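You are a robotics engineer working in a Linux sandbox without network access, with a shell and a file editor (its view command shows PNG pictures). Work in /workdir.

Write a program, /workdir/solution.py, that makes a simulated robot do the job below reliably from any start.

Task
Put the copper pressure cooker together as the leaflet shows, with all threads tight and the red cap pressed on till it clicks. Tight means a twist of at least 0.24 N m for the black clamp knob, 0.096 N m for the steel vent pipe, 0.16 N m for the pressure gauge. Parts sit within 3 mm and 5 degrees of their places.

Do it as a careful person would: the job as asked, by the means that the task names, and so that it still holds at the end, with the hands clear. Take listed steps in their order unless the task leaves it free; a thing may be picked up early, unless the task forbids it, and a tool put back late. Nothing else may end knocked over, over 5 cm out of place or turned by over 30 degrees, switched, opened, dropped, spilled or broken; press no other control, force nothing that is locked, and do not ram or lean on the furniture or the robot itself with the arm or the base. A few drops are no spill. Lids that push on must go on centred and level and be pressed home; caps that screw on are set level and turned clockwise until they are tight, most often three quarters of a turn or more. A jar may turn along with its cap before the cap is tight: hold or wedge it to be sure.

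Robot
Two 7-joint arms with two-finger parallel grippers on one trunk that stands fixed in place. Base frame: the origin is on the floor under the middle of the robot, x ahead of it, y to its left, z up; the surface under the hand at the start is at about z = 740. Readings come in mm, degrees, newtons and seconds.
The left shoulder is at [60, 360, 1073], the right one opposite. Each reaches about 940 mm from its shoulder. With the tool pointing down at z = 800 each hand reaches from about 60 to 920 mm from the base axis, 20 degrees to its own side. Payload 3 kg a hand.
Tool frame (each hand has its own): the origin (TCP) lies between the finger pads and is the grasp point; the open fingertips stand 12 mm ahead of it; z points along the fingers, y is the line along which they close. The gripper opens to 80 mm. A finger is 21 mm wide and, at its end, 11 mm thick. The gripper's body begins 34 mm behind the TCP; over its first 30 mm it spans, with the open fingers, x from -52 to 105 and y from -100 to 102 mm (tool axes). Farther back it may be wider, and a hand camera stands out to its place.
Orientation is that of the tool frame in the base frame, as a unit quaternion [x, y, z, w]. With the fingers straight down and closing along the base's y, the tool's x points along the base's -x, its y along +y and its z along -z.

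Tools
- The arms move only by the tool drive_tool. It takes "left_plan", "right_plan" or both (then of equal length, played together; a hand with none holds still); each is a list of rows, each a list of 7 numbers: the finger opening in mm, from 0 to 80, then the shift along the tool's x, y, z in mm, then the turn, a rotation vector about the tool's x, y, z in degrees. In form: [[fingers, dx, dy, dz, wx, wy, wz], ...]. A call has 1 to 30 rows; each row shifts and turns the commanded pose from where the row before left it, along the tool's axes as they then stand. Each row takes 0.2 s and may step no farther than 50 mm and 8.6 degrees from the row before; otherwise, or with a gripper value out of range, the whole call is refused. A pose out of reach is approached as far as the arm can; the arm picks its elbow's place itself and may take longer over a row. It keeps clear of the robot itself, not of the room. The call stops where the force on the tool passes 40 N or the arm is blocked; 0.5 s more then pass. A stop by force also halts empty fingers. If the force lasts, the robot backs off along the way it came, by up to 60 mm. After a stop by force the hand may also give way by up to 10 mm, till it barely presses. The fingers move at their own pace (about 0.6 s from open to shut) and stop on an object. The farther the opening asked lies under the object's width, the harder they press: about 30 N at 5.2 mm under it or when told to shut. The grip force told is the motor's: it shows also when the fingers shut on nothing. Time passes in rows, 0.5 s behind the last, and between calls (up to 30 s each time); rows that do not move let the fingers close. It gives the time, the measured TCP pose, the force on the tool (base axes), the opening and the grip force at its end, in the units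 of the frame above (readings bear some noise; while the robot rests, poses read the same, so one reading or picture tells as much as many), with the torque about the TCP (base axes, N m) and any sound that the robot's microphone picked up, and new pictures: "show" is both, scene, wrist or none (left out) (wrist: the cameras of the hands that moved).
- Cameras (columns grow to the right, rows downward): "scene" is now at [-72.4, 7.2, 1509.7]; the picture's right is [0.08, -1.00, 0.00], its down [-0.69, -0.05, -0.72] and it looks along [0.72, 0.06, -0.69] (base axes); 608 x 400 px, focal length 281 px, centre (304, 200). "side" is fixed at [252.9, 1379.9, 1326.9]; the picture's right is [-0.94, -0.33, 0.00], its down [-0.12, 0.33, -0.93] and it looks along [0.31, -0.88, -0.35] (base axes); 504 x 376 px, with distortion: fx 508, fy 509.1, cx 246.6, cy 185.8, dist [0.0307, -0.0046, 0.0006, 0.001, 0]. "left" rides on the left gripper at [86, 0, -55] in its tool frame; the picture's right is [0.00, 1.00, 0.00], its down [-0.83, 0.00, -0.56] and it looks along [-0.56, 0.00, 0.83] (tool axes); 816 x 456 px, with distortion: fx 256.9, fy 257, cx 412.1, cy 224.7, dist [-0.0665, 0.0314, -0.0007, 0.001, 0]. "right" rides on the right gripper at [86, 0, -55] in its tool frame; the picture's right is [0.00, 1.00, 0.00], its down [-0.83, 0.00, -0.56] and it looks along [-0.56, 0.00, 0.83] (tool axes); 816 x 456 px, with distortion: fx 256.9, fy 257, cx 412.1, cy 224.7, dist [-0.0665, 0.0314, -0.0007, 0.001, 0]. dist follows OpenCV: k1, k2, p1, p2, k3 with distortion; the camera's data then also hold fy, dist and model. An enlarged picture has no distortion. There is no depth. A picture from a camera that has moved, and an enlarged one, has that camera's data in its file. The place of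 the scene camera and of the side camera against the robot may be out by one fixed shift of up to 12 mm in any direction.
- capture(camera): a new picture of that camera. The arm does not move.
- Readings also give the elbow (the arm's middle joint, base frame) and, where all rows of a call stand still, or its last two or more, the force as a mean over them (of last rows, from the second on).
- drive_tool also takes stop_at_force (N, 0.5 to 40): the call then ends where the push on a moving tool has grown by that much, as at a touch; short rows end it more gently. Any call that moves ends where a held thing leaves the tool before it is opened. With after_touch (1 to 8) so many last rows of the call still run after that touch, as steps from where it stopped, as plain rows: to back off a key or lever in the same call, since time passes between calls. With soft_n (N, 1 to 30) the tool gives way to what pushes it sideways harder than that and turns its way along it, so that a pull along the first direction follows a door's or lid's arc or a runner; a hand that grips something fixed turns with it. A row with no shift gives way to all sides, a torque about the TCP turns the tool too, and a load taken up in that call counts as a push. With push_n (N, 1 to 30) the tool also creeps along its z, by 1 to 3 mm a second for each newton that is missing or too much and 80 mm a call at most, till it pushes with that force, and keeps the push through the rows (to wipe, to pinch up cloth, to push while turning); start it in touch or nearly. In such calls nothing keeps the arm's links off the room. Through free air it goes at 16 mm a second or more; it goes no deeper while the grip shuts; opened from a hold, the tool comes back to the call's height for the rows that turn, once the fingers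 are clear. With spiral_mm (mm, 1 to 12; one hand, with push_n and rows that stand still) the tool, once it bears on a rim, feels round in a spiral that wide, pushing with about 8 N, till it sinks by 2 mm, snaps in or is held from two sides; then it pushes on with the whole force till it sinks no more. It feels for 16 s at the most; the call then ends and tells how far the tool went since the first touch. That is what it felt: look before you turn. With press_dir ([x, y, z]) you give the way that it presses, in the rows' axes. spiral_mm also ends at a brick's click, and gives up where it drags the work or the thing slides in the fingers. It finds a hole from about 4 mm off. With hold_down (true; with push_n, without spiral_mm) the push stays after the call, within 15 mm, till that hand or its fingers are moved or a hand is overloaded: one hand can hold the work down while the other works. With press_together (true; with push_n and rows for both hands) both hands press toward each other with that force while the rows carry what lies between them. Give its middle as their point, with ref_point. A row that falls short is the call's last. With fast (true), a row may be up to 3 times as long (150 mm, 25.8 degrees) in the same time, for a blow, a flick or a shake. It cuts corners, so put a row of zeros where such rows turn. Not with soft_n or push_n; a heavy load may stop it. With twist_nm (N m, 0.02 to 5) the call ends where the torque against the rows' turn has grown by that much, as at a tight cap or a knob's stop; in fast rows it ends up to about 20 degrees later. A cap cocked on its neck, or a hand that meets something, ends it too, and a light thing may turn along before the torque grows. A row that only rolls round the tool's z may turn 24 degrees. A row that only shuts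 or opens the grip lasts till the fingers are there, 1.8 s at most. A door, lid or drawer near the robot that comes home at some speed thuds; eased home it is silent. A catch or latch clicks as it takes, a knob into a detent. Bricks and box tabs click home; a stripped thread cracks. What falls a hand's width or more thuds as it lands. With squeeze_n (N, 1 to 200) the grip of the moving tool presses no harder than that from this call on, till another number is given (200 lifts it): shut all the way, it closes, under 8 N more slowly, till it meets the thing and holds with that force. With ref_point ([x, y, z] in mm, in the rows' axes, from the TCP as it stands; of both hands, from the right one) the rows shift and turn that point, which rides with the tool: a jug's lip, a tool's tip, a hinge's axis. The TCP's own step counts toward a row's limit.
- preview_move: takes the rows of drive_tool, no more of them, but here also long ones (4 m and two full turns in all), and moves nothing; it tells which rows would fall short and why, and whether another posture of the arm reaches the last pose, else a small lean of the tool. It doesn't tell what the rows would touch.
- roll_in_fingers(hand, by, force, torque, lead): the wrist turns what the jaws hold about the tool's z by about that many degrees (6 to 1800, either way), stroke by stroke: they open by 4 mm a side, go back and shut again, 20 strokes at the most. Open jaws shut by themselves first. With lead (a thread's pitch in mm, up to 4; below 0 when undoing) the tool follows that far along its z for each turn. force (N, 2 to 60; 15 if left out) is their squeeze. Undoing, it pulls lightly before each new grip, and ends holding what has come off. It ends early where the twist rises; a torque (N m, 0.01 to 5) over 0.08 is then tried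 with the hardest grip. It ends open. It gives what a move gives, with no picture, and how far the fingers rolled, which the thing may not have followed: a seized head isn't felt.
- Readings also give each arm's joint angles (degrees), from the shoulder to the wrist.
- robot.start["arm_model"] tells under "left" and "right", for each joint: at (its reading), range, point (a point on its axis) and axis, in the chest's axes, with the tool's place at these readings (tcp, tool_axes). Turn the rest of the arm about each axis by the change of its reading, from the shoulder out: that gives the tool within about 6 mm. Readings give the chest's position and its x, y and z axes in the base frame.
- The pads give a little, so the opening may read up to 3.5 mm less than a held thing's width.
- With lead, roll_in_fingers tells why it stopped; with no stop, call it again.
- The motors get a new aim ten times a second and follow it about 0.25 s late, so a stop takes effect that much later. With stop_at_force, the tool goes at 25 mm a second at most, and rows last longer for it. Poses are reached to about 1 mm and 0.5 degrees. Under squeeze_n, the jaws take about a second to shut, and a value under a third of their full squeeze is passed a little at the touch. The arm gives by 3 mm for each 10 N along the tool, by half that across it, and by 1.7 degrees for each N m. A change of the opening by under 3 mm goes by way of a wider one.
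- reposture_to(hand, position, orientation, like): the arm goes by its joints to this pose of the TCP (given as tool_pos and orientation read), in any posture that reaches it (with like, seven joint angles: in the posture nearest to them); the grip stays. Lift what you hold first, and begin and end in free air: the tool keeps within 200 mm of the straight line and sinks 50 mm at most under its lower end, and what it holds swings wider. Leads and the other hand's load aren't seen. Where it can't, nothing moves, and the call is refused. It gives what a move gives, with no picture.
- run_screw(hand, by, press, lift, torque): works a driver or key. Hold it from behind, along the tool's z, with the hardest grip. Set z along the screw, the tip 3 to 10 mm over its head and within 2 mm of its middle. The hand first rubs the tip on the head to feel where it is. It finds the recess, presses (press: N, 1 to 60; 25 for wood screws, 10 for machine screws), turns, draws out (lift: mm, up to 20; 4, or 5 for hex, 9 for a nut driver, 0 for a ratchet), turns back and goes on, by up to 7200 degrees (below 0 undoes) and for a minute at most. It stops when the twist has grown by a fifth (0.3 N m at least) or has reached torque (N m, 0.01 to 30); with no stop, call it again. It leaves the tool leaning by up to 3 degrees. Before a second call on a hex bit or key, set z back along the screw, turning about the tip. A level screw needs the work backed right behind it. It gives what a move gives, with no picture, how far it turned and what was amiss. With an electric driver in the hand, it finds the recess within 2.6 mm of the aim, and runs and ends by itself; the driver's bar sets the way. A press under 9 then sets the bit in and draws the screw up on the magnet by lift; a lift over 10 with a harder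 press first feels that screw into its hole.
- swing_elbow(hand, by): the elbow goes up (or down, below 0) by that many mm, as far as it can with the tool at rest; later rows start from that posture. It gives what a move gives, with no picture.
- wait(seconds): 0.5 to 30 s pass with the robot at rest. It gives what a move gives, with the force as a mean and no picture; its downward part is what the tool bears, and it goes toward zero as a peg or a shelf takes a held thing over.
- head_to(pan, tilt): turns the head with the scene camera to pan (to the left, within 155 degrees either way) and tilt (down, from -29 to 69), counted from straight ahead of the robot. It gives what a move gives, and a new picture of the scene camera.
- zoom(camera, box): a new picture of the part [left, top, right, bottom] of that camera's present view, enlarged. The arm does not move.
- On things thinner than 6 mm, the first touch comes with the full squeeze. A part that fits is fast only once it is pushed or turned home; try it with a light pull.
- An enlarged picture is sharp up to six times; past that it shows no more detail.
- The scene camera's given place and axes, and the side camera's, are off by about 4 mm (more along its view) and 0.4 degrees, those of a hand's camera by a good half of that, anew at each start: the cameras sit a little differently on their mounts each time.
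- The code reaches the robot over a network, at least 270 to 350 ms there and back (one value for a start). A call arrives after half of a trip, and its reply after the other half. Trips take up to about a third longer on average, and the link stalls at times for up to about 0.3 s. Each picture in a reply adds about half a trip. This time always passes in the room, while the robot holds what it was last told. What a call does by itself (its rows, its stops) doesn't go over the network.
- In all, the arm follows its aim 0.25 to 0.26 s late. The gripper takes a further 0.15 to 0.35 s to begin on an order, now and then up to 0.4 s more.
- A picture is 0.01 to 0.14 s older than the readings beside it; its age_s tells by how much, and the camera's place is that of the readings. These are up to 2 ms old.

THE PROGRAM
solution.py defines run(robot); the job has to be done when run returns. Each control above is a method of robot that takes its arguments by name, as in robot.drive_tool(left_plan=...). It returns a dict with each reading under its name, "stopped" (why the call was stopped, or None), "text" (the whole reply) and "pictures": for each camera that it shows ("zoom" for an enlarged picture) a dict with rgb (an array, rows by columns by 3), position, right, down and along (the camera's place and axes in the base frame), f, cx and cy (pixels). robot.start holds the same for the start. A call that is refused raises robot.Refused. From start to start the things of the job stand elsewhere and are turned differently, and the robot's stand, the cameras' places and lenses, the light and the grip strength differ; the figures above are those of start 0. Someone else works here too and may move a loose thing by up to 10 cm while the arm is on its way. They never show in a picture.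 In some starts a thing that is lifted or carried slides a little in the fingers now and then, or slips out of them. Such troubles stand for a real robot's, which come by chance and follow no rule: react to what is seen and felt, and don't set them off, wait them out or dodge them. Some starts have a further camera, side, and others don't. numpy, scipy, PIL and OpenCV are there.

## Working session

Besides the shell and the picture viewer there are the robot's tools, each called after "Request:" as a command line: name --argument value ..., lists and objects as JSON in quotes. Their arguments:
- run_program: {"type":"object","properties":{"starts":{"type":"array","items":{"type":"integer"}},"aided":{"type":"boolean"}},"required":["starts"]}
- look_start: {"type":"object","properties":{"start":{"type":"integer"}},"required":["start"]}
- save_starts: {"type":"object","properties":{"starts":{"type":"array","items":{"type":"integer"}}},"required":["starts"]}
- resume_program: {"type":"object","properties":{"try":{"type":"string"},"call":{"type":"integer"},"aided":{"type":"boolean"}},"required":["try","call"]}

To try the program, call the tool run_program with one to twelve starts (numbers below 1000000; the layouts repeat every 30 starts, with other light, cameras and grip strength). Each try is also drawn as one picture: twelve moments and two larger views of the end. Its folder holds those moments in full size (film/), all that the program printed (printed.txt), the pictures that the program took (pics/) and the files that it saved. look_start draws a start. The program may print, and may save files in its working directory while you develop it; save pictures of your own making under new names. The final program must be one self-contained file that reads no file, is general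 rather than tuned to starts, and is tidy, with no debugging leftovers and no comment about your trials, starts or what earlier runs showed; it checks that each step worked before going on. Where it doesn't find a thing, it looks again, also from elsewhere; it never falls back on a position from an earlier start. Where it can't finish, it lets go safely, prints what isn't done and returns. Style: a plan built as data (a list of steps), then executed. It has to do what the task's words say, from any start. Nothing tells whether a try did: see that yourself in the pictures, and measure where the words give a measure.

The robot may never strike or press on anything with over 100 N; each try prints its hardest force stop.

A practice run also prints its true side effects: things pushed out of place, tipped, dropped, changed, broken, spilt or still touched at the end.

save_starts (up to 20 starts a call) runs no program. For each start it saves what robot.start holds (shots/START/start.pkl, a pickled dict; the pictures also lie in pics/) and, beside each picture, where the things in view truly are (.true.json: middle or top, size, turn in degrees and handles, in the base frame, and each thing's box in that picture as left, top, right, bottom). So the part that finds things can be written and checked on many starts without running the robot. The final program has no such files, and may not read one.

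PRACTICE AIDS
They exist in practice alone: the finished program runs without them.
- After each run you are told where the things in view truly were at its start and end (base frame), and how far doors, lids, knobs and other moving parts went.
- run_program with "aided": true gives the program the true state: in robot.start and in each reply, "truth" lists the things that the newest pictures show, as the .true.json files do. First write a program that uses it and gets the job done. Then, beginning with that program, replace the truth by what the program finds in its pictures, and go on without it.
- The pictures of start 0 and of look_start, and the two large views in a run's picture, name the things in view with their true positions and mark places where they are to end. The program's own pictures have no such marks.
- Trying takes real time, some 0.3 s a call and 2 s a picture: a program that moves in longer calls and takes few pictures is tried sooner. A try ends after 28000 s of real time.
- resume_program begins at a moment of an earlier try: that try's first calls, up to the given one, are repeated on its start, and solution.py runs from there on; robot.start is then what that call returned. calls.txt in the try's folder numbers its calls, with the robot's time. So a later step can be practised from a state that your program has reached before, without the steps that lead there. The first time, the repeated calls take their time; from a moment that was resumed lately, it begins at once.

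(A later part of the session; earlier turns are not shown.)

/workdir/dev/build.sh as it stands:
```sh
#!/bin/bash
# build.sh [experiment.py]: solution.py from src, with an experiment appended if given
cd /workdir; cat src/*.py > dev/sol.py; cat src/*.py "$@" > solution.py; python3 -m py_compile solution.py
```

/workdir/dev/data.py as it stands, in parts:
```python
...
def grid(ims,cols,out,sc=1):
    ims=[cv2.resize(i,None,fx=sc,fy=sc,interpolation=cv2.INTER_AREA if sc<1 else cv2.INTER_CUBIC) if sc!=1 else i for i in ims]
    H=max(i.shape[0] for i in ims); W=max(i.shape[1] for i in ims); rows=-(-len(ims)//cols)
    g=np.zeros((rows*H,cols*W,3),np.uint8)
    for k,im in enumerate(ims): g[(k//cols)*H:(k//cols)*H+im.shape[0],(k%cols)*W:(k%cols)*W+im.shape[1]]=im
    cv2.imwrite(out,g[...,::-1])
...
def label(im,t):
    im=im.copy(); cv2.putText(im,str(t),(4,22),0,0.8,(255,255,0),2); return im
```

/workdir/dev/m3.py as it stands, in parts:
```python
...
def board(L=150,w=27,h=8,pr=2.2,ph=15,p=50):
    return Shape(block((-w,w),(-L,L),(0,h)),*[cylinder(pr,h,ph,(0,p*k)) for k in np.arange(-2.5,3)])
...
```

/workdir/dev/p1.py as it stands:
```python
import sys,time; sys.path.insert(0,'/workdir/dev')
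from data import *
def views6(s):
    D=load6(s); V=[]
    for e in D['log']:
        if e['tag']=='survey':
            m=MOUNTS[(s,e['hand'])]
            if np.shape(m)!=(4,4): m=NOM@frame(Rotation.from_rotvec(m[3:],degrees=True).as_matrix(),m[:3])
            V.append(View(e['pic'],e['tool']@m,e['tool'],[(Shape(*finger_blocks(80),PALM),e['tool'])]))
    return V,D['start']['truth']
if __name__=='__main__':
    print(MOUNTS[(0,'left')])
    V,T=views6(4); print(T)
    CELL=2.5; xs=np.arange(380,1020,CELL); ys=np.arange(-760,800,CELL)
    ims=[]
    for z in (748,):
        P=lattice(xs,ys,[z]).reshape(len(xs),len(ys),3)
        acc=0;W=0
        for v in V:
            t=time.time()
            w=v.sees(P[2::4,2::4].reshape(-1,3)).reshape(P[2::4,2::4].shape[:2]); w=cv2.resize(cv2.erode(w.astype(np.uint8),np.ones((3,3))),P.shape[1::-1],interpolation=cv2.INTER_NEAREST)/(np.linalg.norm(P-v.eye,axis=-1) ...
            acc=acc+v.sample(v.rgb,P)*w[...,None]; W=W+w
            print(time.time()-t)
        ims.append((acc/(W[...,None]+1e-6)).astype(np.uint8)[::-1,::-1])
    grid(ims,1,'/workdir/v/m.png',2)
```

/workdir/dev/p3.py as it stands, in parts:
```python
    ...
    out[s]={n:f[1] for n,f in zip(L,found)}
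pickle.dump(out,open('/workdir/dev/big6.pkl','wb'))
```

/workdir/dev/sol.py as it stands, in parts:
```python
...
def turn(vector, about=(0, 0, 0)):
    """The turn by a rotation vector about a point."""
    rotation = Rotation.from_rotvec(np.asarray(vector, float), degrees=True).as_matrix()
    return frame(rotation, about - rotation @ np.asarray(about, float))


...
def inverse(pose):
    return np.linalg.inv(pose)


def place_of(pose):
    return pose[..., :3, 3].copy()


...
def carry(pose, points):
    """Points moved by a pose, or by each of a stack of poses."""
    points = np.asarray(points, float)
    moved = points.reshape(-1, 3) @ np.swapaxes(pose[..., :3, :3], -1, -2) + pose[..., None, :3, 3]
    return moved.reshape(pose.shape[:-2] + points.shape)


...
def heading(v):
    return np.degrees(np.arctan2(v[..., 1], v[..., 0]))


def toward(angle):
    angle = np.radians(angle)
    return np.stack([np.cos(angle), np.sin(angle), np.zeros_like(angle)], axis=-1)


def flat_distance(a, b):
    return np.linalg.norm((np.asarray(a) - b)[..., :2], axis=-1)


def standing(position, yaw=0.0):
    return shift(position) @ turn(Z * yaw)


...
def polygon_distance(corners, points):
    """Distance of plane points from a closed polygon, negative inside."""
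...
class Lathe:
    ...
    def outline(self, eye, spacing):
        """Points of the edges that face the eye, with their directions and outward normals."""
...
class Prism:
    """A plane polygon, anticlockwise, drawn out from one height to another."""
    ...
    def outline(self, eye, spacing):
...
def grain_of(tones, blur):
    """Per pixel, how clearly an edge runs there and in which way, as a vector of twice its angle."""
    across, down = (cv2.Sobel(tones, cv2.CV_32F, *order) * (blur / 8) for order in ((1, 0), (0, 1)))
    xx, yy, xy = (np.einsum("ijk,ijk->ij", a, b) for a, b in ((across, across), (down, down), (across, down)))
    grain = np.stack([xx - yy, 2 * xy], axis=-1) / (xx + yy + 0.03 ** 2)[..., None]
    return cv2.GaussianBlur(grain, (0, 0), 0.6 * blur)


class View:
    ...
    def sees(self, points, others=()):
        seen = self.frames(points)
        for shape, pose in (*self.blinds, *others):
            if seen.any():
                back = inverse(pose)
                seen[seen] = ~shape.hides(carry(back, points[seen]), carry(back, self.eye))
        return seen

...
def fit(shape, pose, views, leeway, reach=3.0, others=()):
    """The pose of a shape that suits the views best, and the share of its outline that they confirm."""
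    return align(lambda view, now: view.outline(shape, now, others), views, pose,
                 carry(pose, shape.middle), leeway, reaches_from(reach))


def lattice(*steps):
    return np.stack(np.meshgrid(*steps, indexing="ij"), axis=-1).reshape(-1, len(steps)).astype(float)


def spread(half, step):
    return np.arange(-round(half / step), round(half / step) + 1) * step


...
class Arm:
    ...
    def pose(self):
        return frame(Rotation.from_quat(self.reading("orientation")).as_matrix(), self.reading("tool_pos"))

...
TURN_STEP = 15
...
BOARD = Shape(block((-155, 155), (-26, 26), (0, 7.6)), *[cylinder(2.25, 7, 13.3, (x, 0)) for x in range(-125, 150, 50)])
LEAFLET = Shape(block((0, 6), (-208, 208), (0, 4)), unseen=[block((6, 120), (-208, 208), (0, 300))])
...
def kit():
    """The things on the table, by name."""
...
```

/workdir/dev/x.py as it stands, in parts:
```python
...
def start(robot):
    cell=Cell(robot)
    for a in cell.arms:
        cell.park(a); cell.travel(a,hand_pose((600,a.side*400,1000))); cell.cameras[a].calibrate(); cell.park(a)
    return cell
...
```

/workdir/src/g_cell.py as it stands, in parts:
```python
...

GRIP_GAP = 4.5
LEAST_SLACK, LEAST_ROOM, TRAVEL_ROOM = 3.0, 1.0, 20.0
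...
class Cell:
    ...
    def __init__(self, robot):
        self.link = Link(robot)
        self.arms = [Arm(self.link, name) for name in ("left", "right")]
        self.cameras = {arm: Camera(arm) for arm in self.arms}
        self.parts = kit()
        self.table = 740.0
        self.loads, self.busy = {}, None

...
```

```bash
cd /workdir; cat > src/h_plan_view.py <<'E'


# ---------------------------------------------------------------------------------------------
# The table from above
# ---------------------------------------------------------------------------------------------

CELL = 2.5


class PlanView:
    """A map of the table top, put together from several views."""

    def __init__(self, views):
        xs, ys = np.arange(440, 1100, CELL), np.arange(-740, 800, CELL)
        self.views, self.cells = views, lattice(xs, ys, [TABLE]).reshape(len(xs), len(ys), 3)

    def layers(self, heights, others=()):
        """For each view, its tones at these heights over the cells, and how much each counts."""
        points = self.cells + np.multiply.outer(heights, Z)
        for view in self.views:
            distance = np.linalg.norm(points - view.eye, axis=-1)
            seen = distance < 560
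            seen[seen] = view.sees(points[seen] + 0.3 * Z, others)
            weight = ndimage.binary_erosion(seen, np.ones((3, 3))) * (300 / distance) ** 4
            yield view.sample(view.tones(0.8), points), weight.astype(np.float32)

    @staticmethod
    def blend(layers):
        total, weights = 0.0, 0.0
        for values, weight in layers:
            total, weights = total + values * weight[..., None], weights + weight[..., None]
        return total / (weights + 0.02)

    def peaks(self, scores, least, apart):
        """The cells with the highest scores, the best first and no two of them near each other."""
        scores = scores.copy()
        while scores.max() > least:
            cell = np.unravel_index(scores.argmax(), scores.shape)
            yield cell
            scores[flat_distance(self.cells, self.cells[cell]) < apart] = least

    def guesses(self, part, allowed):
        """Upright poses at which the edges of a large part suit the map, the best first."""
        grain = self.blend((grain_of(cv2.GaussianBlur(tones, (0, 0), 0.7), 1.3), weight)
                           for tones, weight in self.layers(part.level))
        points, directions, _ = part.shape.outline(np.array([1.0, 1.0, 3000.0]), CELL,
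                                                   lambda edge: np.abs(edge[:, 2] - part.level) < 7)
        half = int(flat_distance(points, 0).max() / CELL) + 2
        yaws = [0] if part.period == TURN_STEP else spread(min(part.period, 180) / 2, 200 / half)
        best, best_yaw = np.zeros(allowed.shape), np.zeros(allowed.shape)
        for yaw in yaws:
            template = np.zeros((2 * half + 1, 2 * half + 1, 2), np.float32)
            row, column = np.round(carry(turn(Z * yaw), points)[:, :2] / CELL + half).astype(int).T
            np.add.at(template, (row, column), toward(2 * (heading(directions) + yaw))[:, :2] * [1, -1] / len(points))
            scores = sum(cv2.filter2D(grain[..., i], -1, template[..., i], borderType=cv2.BORDER_CONSTANT) for i in (0, 1))
            best, best_yaw = np.maximum(best, scores), np.where(scores > best, yaw, best_yaw)
        return [standing(self.cells[cell], best_yaw[cell]) for cell in itertools.islice(self.peaks(best * allowed, 0.2, 40), 4)]

    def ground(self, pot, board, scenery):
        """The outline of the table top, and the places on it where something small stands out."""
        beyond = np.full(self.cells.shape[:2], np.inf)
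        if board.pose is not None:
            beyond = (np.abs(carry(inverse(board.pose), self.cells)) - BOARD.box[1])[..., :2].max(axis=-1)
        on_board = beyond < 0
        heights = 0.5 + board.level * on_board
        near_pot = np.abs(self.cells[..., 0] - pot.pose[0, 3]) < 170
        layers = []
        for tones, weight in self.layers(heights, scenery):
            for surface, sure in ((on_board, on_board), (~on_board, ~on_board & near_pot)):
                sample = tones[sure & (weight > 0)]
                if len(sample) > 300:
                    tones[surface] -= np.median(sample, axis=0)
                else:
                    weight[surface] = 0
            weight[np.abs(beyond) < 3] = 0
            tones[weight == 0] = 0
            background = cv2.medianBlur((tones * 50 + 128.5).clip(0, 255).astype(np.uint8), 29) / np.float32(50) - 2.56
            contrasts = [np.linalg.norm(tones / np.float32([0.7, 0.3, 0.3]), axis=-1),
                         np.linalg.norm((tones - background) / np.float32([0.35, 0.15, 0.15]), axis=-1), np.ones_like(weight)]
            layers.append((np.stack(contrasts, axis=-1).clip(0, 1), weight))
        foreign, odd, seen = np.moveaxis(self.blend(layers), -1, 0)
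        regions, _ = ndimage.label(ndimage.binary_erosion((foreign < 0.65 * seen) & (seen > 0.7), iterations=2))
        top = regions == np.bincount(regions[regions > 0]).argmax()
        corners = cv2.boxPoints(cv2.minAreaRect(self.cells[ndimage.binary_dilation(top, iterations=2)][:, :2].astype(np.float32)))
        table_top = Prism(corners, TABLE - 1, TABLE + 200)
        scores = cv2.GaussianBlur(odd, (0, 0), 1.8) / cv2.GaussianBlur(seen, (0, 0), 1.8).clip(0.7)
        scores *= polygon_distance(table_top.corners, self.cells[..., :2].reshape(-1, 2)).reshape(scores.shape) < -4
        self.dbg=foreign,scores
        return table_top, [self.cells[cell] + Z * board.level * on_board[cell]
                           for cell in itertools.islice(self.peaks(scores, 0.4, 20), 30)]
E
sed -i 's/self\.table/TABLE/g; /^        TABLE = 740.0$/d' src/g_cell.py; sed -i 's/^GRIP_GAP = 4.5/TABLE = 740.0\nGRIP_GAP = 4.5/' src/g_cell.py
dev/build.sh; cat > dev/p4.py <<'E'
from p1 import *
B=pickle.load(open('/workdir/dev/big6.pkl','rb')); ims=[]
for s in (0,1,2,3,4,17):
    K=kit(); V,T=views6(s); pv=PlanView(V)
    for n,P in B[s].items(): K[n].pose=P
    t=time.time()
    G=pv.guesses(K['leaflet'],(pv.cells[...,0]>K['pot'].pose[0,3]+180)&(np.abs(pv.cells[...,1]-K['pot'].pose[1,3])<250)); 
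    g=G[0]; near=sorted(V,key=lambda v:np.linalg.norm(v.eye-place_of(g)))[:4]
    P,sup=fit(LEAFLET,g,near,(4,4,.5,.3,.3,4),5); print(s,'leaflet',place_of(g),heading(g[:3,0]),place_of(P),sup,time.time()-t); K['leaflet'].pose=P
    things=[(p.shape,p.pose) for p in K.values() if p.pose is not None]
    top,C=pv.ground(K['pot'],K['board'],things); print(top.corners.round().tolist(),time.time()-t)
    small=np.array([t['centre'] for t in T if max(t['size'])<60])
    f,sc=pv.dbg
    print([(round(float(sc[c]),2),round(float(flat_distance(small,pv.cells[c]).min()))) for c in itertools.islice(pv.peaks(sc,.4,20),14)])
    ims.append(np.repeat((sc.clip(0,1)*255).astype(np.uint8)[::-1,::-1,None],3,2))
grid(ims,2,'/workdir/v/m.png',1.1)
E
python3 dev/p4.py
```

```text
0 leaflet [1012.5  147.5  740. ] 0.0 [1012.96  146.46  740.01] 0.41686007380485535 2.9765632152557373
[[525.0, -475.0], [1095.0, -475.0], [1095.0, 770.0], [525.0, 770.0]] 7.041846990585327
[(1.0, 3), (1.0, 7), (1.0, 4), (0.99, 4), (0.99, 1), (0.99, 153), (0.99, 494), (0.98, 1), (0.98, 16), (0.97, 327), (0.96, 175), (0.94, 217), (0.92, 16), (0.92, 25)]
1 leaflet [1012.5    5.   740. ] 0.0 [1013.59    4.74  740.08] 0.41488996148109436 4.623904228210449
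[[525.0, -618.0], [1095.0, -618.0], [1095.0, 628.0], [525.0, 628.0]] 10.099703788757324
[(1.0, 6), (1.0, 158), (0.99, 6), (0.99, 3), (0.99, 7), (0.99, 176), (0.99, 7), (0.99, 398), (0.98, 381), (0.98, 137), (0.97, 2), (0.94, 22), (0.94, 218), (0.93, 236)]
2 leaflet [1047.5  -30.   740. ] 0.0 [1047.3   -30.52  740.01] 0.5247619152069092 4.138999700546265
[[562.0, -652.0], [1095.0, -652.0], [1095.0, 592.0], [562.0, 592.0]] 8.460824966430664
[(1.0, 4), (1.0, 11), (1.0, 7), (1.0, 167), (1.0, 2), (1.0, 147), (0.98, 493), (0.98, 10), (0.98, 310), (0.97, 16), (0.97, 140), (0.97, 2), (0.96, 4), (0.93, 26)]
3 leaflet [1012.5    5.   740. ] 0.0 [1014.16    5.48  740.04] 0.3893466889858246 3.3023455142974854
[[525.0, -618.0], [1095.0, -618.0], [1095.0, 628.0], [525.0, 628.0]] 8.188470840454102
[(1.0, 1), (1.0, 8), (1.0, 1), (1.0, 14), (0.99, 493), (0.99, 8), (0.98, 147), (0.98, 321), (0.97, 2), (0.97, 167), (0.97, 6), (0.94, 225), (0.93, 150), (0.93, 250)]
4 leaflet [1025.   50.  740.] 7.058823529411764 [1023.77   47.92  739.95] 0.5061944723129272 4.048880100250244
[[560.0, 662.0], [560.0, -582.0], [1095.0, -582.0], [1095.0, 662.0]] 9.051398277282715
[(1.0, 5), (1.0, 6), (1.0, 5), (1.0, 154), (1.0, 7), (1.0, 3), (0.99, 174), (0.99, 18), (0.99, 494), (0.98, 309), (0.97, 1), (0.96, 14), (0.96, 175), (0.95, 13)]
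17 leaflet [1012.5  145.   740. ] 0.0 [1014.07  144.83  740.  ] 0.43402937054634094 3.0573806762695312
[[525.0, -475.0], [1095.0, -475.0], [1095.0, 767.0], [525.0, 767.0]] 6.991688251495361
[(1.0, 157), (1.0, 0), (1.0, 6), (0.99, 146), (0.99, 137), (0.98, 382), (0.97, 177), (0.97, 1), (0.97, 266), (0.96, 14), (0.96, 10), (0.95, 9), (0.95, 7), (0.94, 250)]
```

View /workdir/v/m.png

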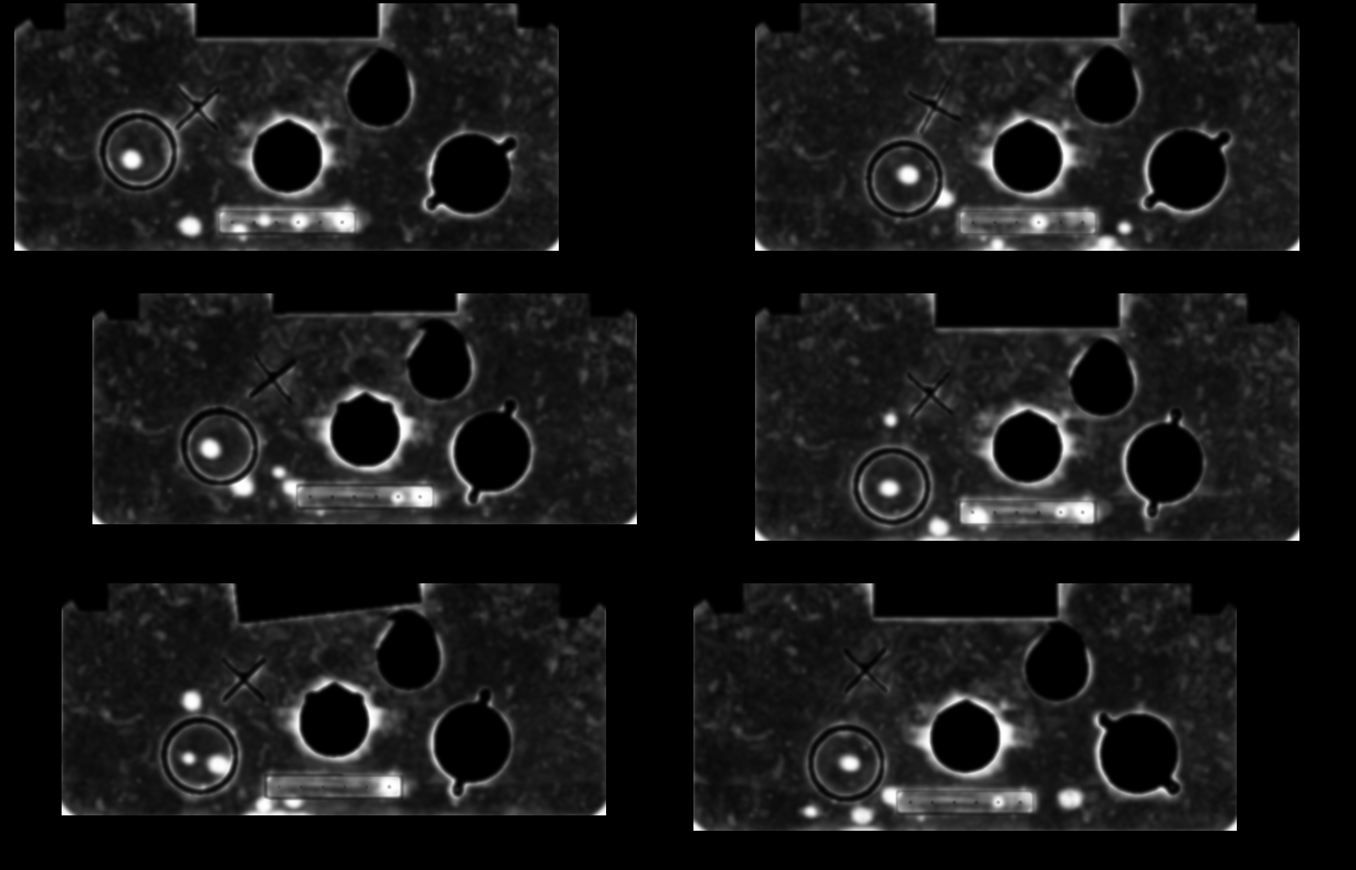

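```bash
cd /workdir; python3 - <<'E'
p='src/h_plan_view.py'; s=open(p).read()
a=s.index('        layers = []\n'); b=s.index('        regions, _ =')
s=s[:a]+'''        layers = []
        for tones, weight in self.layers(heights, scenery):
            detail = tones - cv2.GaussianBlur(tones, (0, 0), 1.0)
            for surface, sure in ((on_board, on_board), (~on_board, ~on_board & near_pot)):
                sample = tones[sure & (weight > 0)]
                if len(sample) > 300:
                    tones[surface] -= np.median(sample, axis=0)
                else:
                    weight[surface] = 0
            weight[np.abs(beyond) < 4] = 0
            contrasts = [np.linalg.norm(tones / np.float32([0.8, 0.3, 0.3]), axis=-1),
                         np.linalg.norm(detail, axis=-1) / 0.12, np.ones_like(weight)]
            layers.append((np.stack(contrasts, axis=-1).clip(0, 1), weight))
        foreign, crisp, seen = np.moveaxis(self.blend(layers), -1, 0)
'''+s[b:]
a=s.index('        scores = cv2.GaussianBlur(odd'); b=s.index('        self.dbg')
s=s[:a]+'''        inside = polygon_distance(table_top.corners, self.cells[..., :2].reshape(-1, 2)).reshape(seen.shape) < -5
        foreign, crisp, seen = (cv2.GaussianBlur(layer * inside, (0, 0), 2.4) for layer in (foreign, crisp, seen))
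        scores = np.sqrt(foreign * crisp) / seen.clip(0.8)
'''+s[b:]
s=s.replace("self.peaks(scores, 0.4, 20)","self.peaks(scores, 0.3, 22)")
open(p,'w').write(s)
E
sed -i 's/pv.peaks(sc,.4,20)/pv.peaks(sc,.3,22)/; s/print(s,.leaflet.*time.time()-t); //' dev/p4.py; dev/build.sh; python3 dev/p4.py
```

```text
[[525.0, -475.0], [1095.0, -475.0], [1095.0, 770.0], [525.0, 770.0]] 9.77935004234314
[(0.94, 7), (0.9, 5), (0.88, 2), (0.85, 2), (0.83, 1), (0.75, 7), (0.66, 16), (0.58, 24), (0.56, 19), (0.51, 18), (0.51, 27), (0.44, 16), (0.43, 233), (0.41, 21)]
[[525.0, -618.0], [1095.0, -618.0], [1095.0, 628.0], [525.0, 628.0]] 7.762175798416138
[(0.93, 3), (0.91, 8), (0.91, 3), (0.9, 6), (0.71, 0), (0.69, 6), (0.68, 15), (0.48, 19), (0.48, 19), (0.47, 22), (0.45, 17), (0.44, 22), (0.44, 17), (0.4, 24)]
[[562.0, -652.0], [1095.0, -652.0], [1095.0, 592.0], [562.0, 592.0]] 6.982468128204346
[(0.95, 6), (0.94, 7), (0.92, 1), (0.82, 4), (0.76, 7), (0.72, 19), (0.66, 2), (0.59, 16), (0.52, 18), (0.47, 17), (0.46, 20), (0.43, 17), (0.43, 24), (0.42, 22)]
[[525.0, 627.0], [525.0, -617.0], [1095.0, -617.0], [1095.0, 627.0]] 6.7251036167144775
[(0.95, 1), (0.91, 3), (0.89, 1), (0.78, 8), (0.73, 7), (0.65, 17), (0.59, 2), (0.53, 17), (0.52, 23), (0.46, 22), (0.45, 24), (0.45, 22), (0.45, 18), (0.42, 22)]
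[[560.0, 662.0], [560.0, -582.0], [1095.0, -582.0], [1095.0, 662.0]] 7.377561569213867
[(0.94, 10), (0.93, 2), (0.92, 2), (0.86, 0), (0.73, 1), (0.73, 6), (0.67, 20), (0.65, 21), (0.59, 13), (0.46, 25), (0.46, 17), (0.43, 20), (0.42, 23), (0.41, 22)]
[[525.0, -475.0], [1095.0, -475.0], [1095.0, 770.0], [525.0, 770.0]] 7.610370635986328
[(0.95, 0), (0.93, 3), (0.85, 3), (0.8, 8), (0.72, 6), (0.69, 17), (0.68, 1), (0.47, 23), (0.43, 15), (0.43, 22), (0.42, 139), (0.42, 188), (0.41, 20), (0.41, 20)]
```

View /workdir/v/m.png

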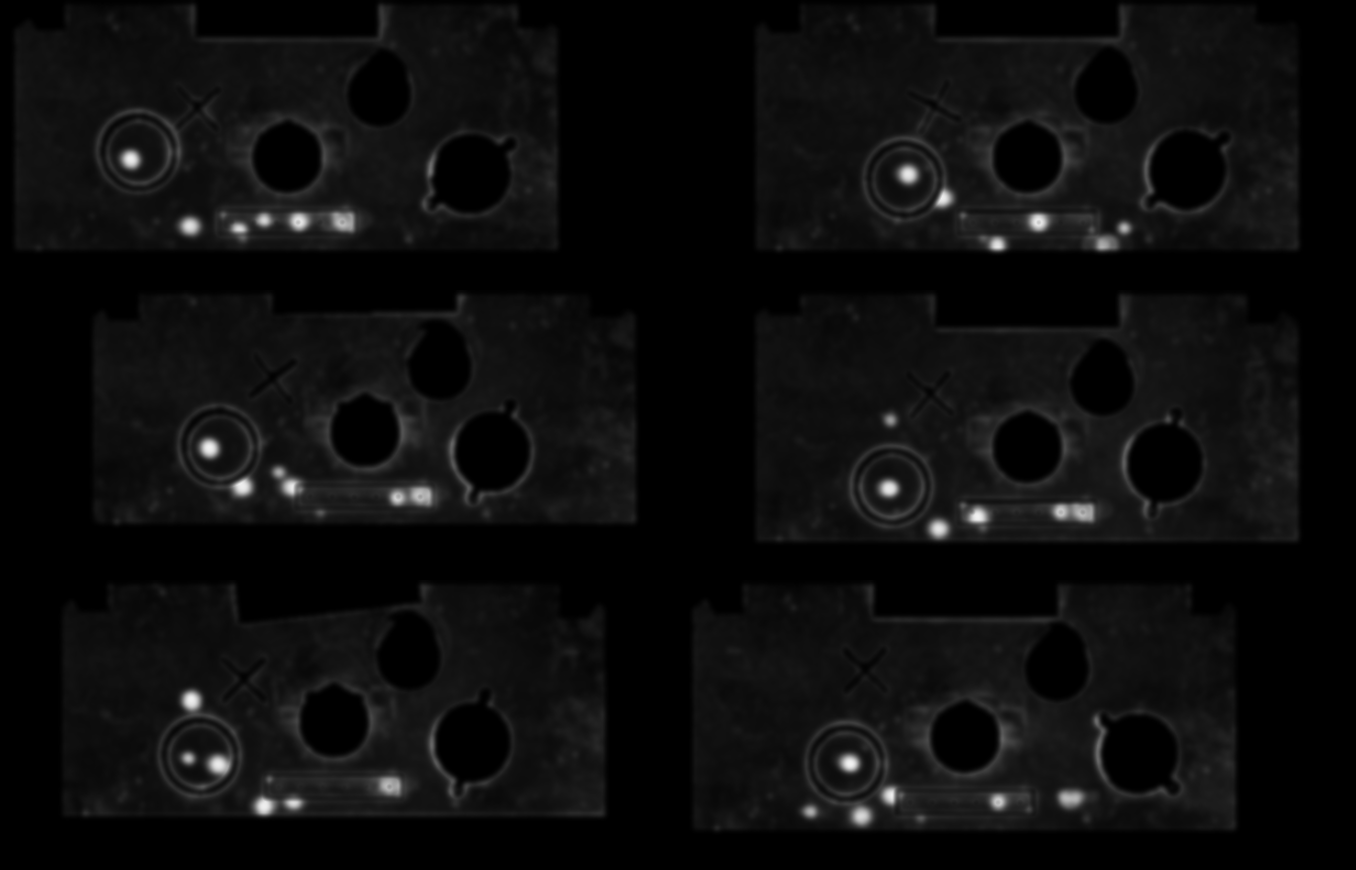

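```bash
cd /workdir; grep -h "heard" runs/0{13,21,22}*/printed.txt | cut -c1-330 | head; grep -h "push" runs/021*/printed.txt | cut -c1-260 | head -12; python3 - <<'E'
import pickle,numpy as np
for s in range(0,20,2):
    d=pickle.load(open(f'/workdir/shots/{s}/start.pkl','rb')); print(s,d['left_tool_pos'],d['right_tool_pos'],d['left_orientation'],d['right_orientation'],d['chest position'],d['left_joint angles'][2],d['right_joint angles'][2])
E
```

```text
  push 15 [ 0.82 -1.36 -6.42] [-9.1  2.6 15.5] ['heard: snap'] pot [745, 142, 800] y-86 t0 z[740, 860] | cap [718, 97, 862] y155 t0 z[854, 870]
  pull [ 2.69 -1.79 -8.23] [-4.1  2.   5.3] ['heard: pop', "stopped in row 2 (left hand): the force on the tool changed by as much as was asked; the commanded pose now lies on the row's line, as far along as the tool got"] pot [746, 142, 800] y-85 t0 z[740, 860] | cap [720, 96, 863] y156 t0 z[855, 871]
  push5 [ 0.63  0.96 -4.4 ] [-1.8 -2.6  3.6] [] pot [744, 143, 800] y-88 t0 z[740, 860] | pipe [712, 185, 873] y-16 t0 z[857, 889]
0 [471.7, 226.4, 1046.7] [652.8, -195.1, 1120.3] [0.0, 1.0, 0.0, 0.0] [0.0, 1.0, 0.0, 0.0] [0.1, -0.1, 1073.0] 8.2 4.6
2 [620.4, 257.6, 1026.8] [642.3, -266.0, 1039.7] [0.0, 1.0, 0.0, 0.0] [0.0, 1.0, 0.0, 0.0] [0.1, 0.0, 1073.0] 5.6 3.9
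4 [486.2, 197.3, 1121.1] [604.6, -174.5, 1037.2] [0.0, 1.0, 0.0, 0.0] [0.0, 1.0, 0.0, 0.0] [-0.1, -0.1, 1073.0] 9.1 5.7
6 [605.5, 303.8, 1113.0] [537.5, -151.8, 1126.3] [0.0, 1.0, 0.0, 0.0] [0.0, 1.0, 0.0, 0.0] [0.0, -0.2, 1073.0] 4.5 5.7
8 [513.5, 280.0, 1121.3] [482.0, -55.1, 1043.9] [0.0, 1.0, 0.0, 0.0] [0.0, 1.0, 0.0, 0.0] [-0.1, 0.1, 1073.0] 5.6 5.2
10 [504.1, 264.1, 1118.9] [496.9, -132.8, 1118.4] [0.0, 1.0, 0.0, 0.0] [0.0, 1.0, 0.0, 0.0] [0.1, 0.1, 1073.0] 6.3 6.8
12 [545.1, 373.2, 1083.5] [610.9, -123.2, 1061.8] [0.0, 1.0, 0.0, 0.0] [0.0, 1.0, 0.0, 0.0] [0.1, 0.0, 1073.1] 0.0 5.3
14 [638.6, 227.9, 1024.1] [629.6, -216.4, 1121.2] [0.0, 1.0, 0.0, 0.0] [0.0, 1.0, 0.0, 0.0] [-0.1, -0.1, 1073.1] 4.2 4.8
16 [477.6, 704.1, 1028.2] [586.9, -228.7, 1021.1] [0.0, 1.0, 0.0, 0.0] [0.0, 1.0, 0.0, 0.0] [-0.1, 0.0, 1073.1] -2.1 4.9
18 [499.9, 332.9, 1054.7] [644.1, -117.9, 1045.1] [0.0, 1.0, 0.0, 0.0] [0.0, 1.0, 0.0, 0.0] [0.1, 0.0, 1073.1] 4.2 4.4
```

```bash
cd /workdir; cat dev/e14.py | cut -c1-330; grep -n "cap\b\|push\|press" runs/021*/printed.txt | cut -c1-200 | head -14;  cut -c1-170 runs/022*/printed.txt | grep -v "fit\|squeeze" | head -24
```

```text
def run(robot):
    cell=restore(robot,(744,143),-88); P=cell.parts; a=cell.arms[0]; a.opening=10; a.move(raised(a.aim,60)); cell.link.call('capture',camera='scene'); print(tr(cell,'pot','knob'))
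    top=np.array([740,253,863.7])
    for x,y in ((60,60),(60,-60),(-50,60),(-50,-60),(48,95),(-45,95),(-45,-95),(90,45),(60,0),(-62,0),(0,118),(0,-118),(-75,0),(128,0)):
        yaw=wrap(-90-heading(np.array([-x,y])))
        if yaw>120: yaw-=360
        T=hand_pose((0,0,0),yaw); T[:3,3]=top-carry(T,(x,y,-22))
        if a.slack(T)[0]<3: print(x,y,'no reach'); continue
        cell.travel(a,raised(T,20)); a.move(T,10,stop_at_force=5); a.settle(T)
        r=a.move(raised(a.aim,-50),2,stop_at_force=4)
        print((x,y),round(yaw),'touch' if r['stopped'] else 'free',carry(inverse(a.pose),top),end=' ')
        if r['stopped']:
            a.hold_still(3,push_n=6); R=a.pose[:3,:3]; f=R.T@a.force; t=R.T@a.reading('wrist_torque')*1000; p=np.cross(f,t)/(f@f); u=unit(f); print('f',f,'pt',p+u*(-45-p[2])/u[2],end=' ')
        print(tr(cell,'pot'))
        a.move(raised(T,20),15)
        k=[t for t in cell.link.readings['truth'] if 'knob' in t['name'] and t['centre'][1]>200][0]; top[:2]=k['centre'][:2]
13:  push5 [ 0.63  0.96 -4.4 ] [-1.8 -2.6  3.6] [] pot [744, 143, 800] y-88 t0 z[740, 860] | pipe [712, 185, 873] y-16 t0 z[857, 889]
vent pipe option 0.5523844572367848 left [-0.   0.  14.7] tilt [  0. 180.] yaw 180.0 (np.int64(4), np.int64(2), np.float64(0.0))
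t=852.1 down: left p=[596.5 198.6 762.4] lag=[-0.32 -0.26 -0.16] F=[-0.5 -0.2  0. ] T=[0.01 0.03 0.02] w=28.9 gf=0.0 q=[  8.  34.   8. 123. -10.  24. -22.] extra=[]
t=854.2 shut: left p=[596.5 198.6 762.3] lag=[-0.22 -0.17 -0.17] F=[ 0.   0.4 -0.1] T=[0.01 0.02 0.  ] w=18.0 gf=29.8 q=[  8.  34.   8. 123. -10.  24. -22.] extra=[]
t=857.7 lifted: left p=[596.8 198.8 792.7] lag=[0.04 0.01 0.08] F=[ 0.4 -0.6  0. ] T=[-0.04  0.03 -0.06] w=18.0 gf=29.6 q=[  7.  30.   9. 124.  -9.  27. -23.] extra=[]
  held vent pipe  change [-0.59  0.08  0.14] [-0.02 -0.67  0.  ] 0.8 w 18.0
  held vent pipe over change [-0.35  0.03  0.2 ] [-0.07 -0.28  0.  ] 0.85 w 18.0
   lid [744.63 142.79 833.95] tilt [ 0.09 -0.05] yaw -87.6 0.7317405939102173
  hover [-0.36 -0.2   4.37]
  touch [-0.36 -0.1  -4.83] [0.6 0.  0. ] ["stopped in row 11 (left hand): the force on the tool changed by as much as was asked; the commanded pose now lies on the row's
pot [744, 143, 800] y-87 t0 z[740, 860] | pipe [712, 184, 873] y-15 t0 z[857, 889]
  push5 [-0.32 -0.11 -4.83] [-1.9  0.3  2.9] [] pot [744, 143, 800] y-87 t0 z[740, 860] | pipe [712, 184, 873] y-15 t0 z[857, 889]
  t=879.4 turned 216 tot 216 rel [-1.15 -0.75 -5.43] F [-0.8  3.5  3.1] T -0.01 17.9 9.8 pot [744, 143, 800] y-87 t0 z[740, 860] | pipe [712, 184, 873] y128 t0 z[857, 889
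  t=890.2 turned 216 tot 432 rel [-2.54 -2.2  -7.44] F [ 0.7 -2.5 -0.3] T -0.03 19.0 8.0 pot [743, 142, 800] y-87 t0 z[740, 860] | pipe [711, 183, 872] y-90 t0 z[856, 888
  t=900.8 turned 216 tot 649 rel [-3.4  -1.45 -6.53] F [-3.4 -0.8 -0.7] T 0.0 19.4 8.3 pot [744, 143, 800] y-87 t0 z[740, 860] | pipe [711, 184, 872] y54 t0 z[855, 888] [
  t=911.4 turned 216 tot 865 rel [-3.47 -1.41 -6.83] F [-4.2  4.2  0.7] T 0.01 18.3 4.4 pot [744, 143, 800] y-87 t0 z[740, 860] | pipe [711, 184, 871] y-143 t0 z[855, 887
  t=922.4 turned 216 tot 1081 rel [-3.01 -1.81 -6.74] F [-0.4  2.2  2.6] T -0.03 19.1 8.5 pot [744, 142, 800] y-86 t0 z[740, 860] | pipe [711, 184, 870] y1 t0 z[854, 886]
  t=931.0 turned 2 tot 1083 rel [-0.53 -1.31 -7.23] F [0.6 0.9 0.2] T 0.09 19.3 7.8 pot [745, 142, 800] y-87 t0 z[740, 860] | pipe [712, 184, 870] y0 t0 z[854, 886] ['sto
  tw 0.06 turned 0.3 stop True T0 0.03 T1 -0.02 later -0.01 F [ 0.1 -0.1 -0.3] w 19.1 gf 30.1 pot [744, 143, 800] y-87 t0 z[740, 860] | pipe [712, 184, 870] y0 t0 z[854, 
  tw 0.1 turned 0.5 stop True T0 0.0 T1 -0.02 later -0.03 F [ 0.6  0.4 -0.3] w 18.8 gf 30.1 pot [744, 143, 800] y-87 t0 z[740, 860] | pipe [711, 184, 870] y0 t0 z[854, 88
  tw 0.13 turned 2.4 stop True T0 -0.01 T1 0.02 later 0.03 F [ 1.3 -0.3 -0.8] w 18.5 gf 30.6 pot [744, 143, 800] y-87 t0 z[740, 860] | pipe [712, 184, 870] y-3 t0 z[854, 
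  tw 0.16 turned 4.7 stop True T0 -0.02 T1 -0.12 later -0.05 F [-0.6  0.6 -0.1] w 18.5 gf 30.1 pot [744, 143, 800] y-87 t0 z[740, 860] | pipe [711, 184, 870] y-8 t0 z[854
cap option 0.49629556183549656 left [-0.   0.  15.2] tilt [  0. 180.] yaw 180.0 (np.int64(17), np.int64(1), np.float64(0.0))
t=1058.2 down: left p=[575.8 254.5 762.9] lag=[ 0.07 -0.2   0.01] F=[-1.1  0.   0.2] T=[-0.02  0.   -0.01] w=29.9 gf=0.2 q=[  0.  31.   9. 130. -12.  20. -70.] extra=[]
t=1060.3 shut: left p=[576. 255. 763.] lag=[0.18 0.2  0.08] F=[-0.2  0.  -0.3] T=[0.03 0.02 0.  ] w=19.3 gf=29.7 q=[ -0.  31.  10. 130. -12.  20. -70.] extra=[]
```

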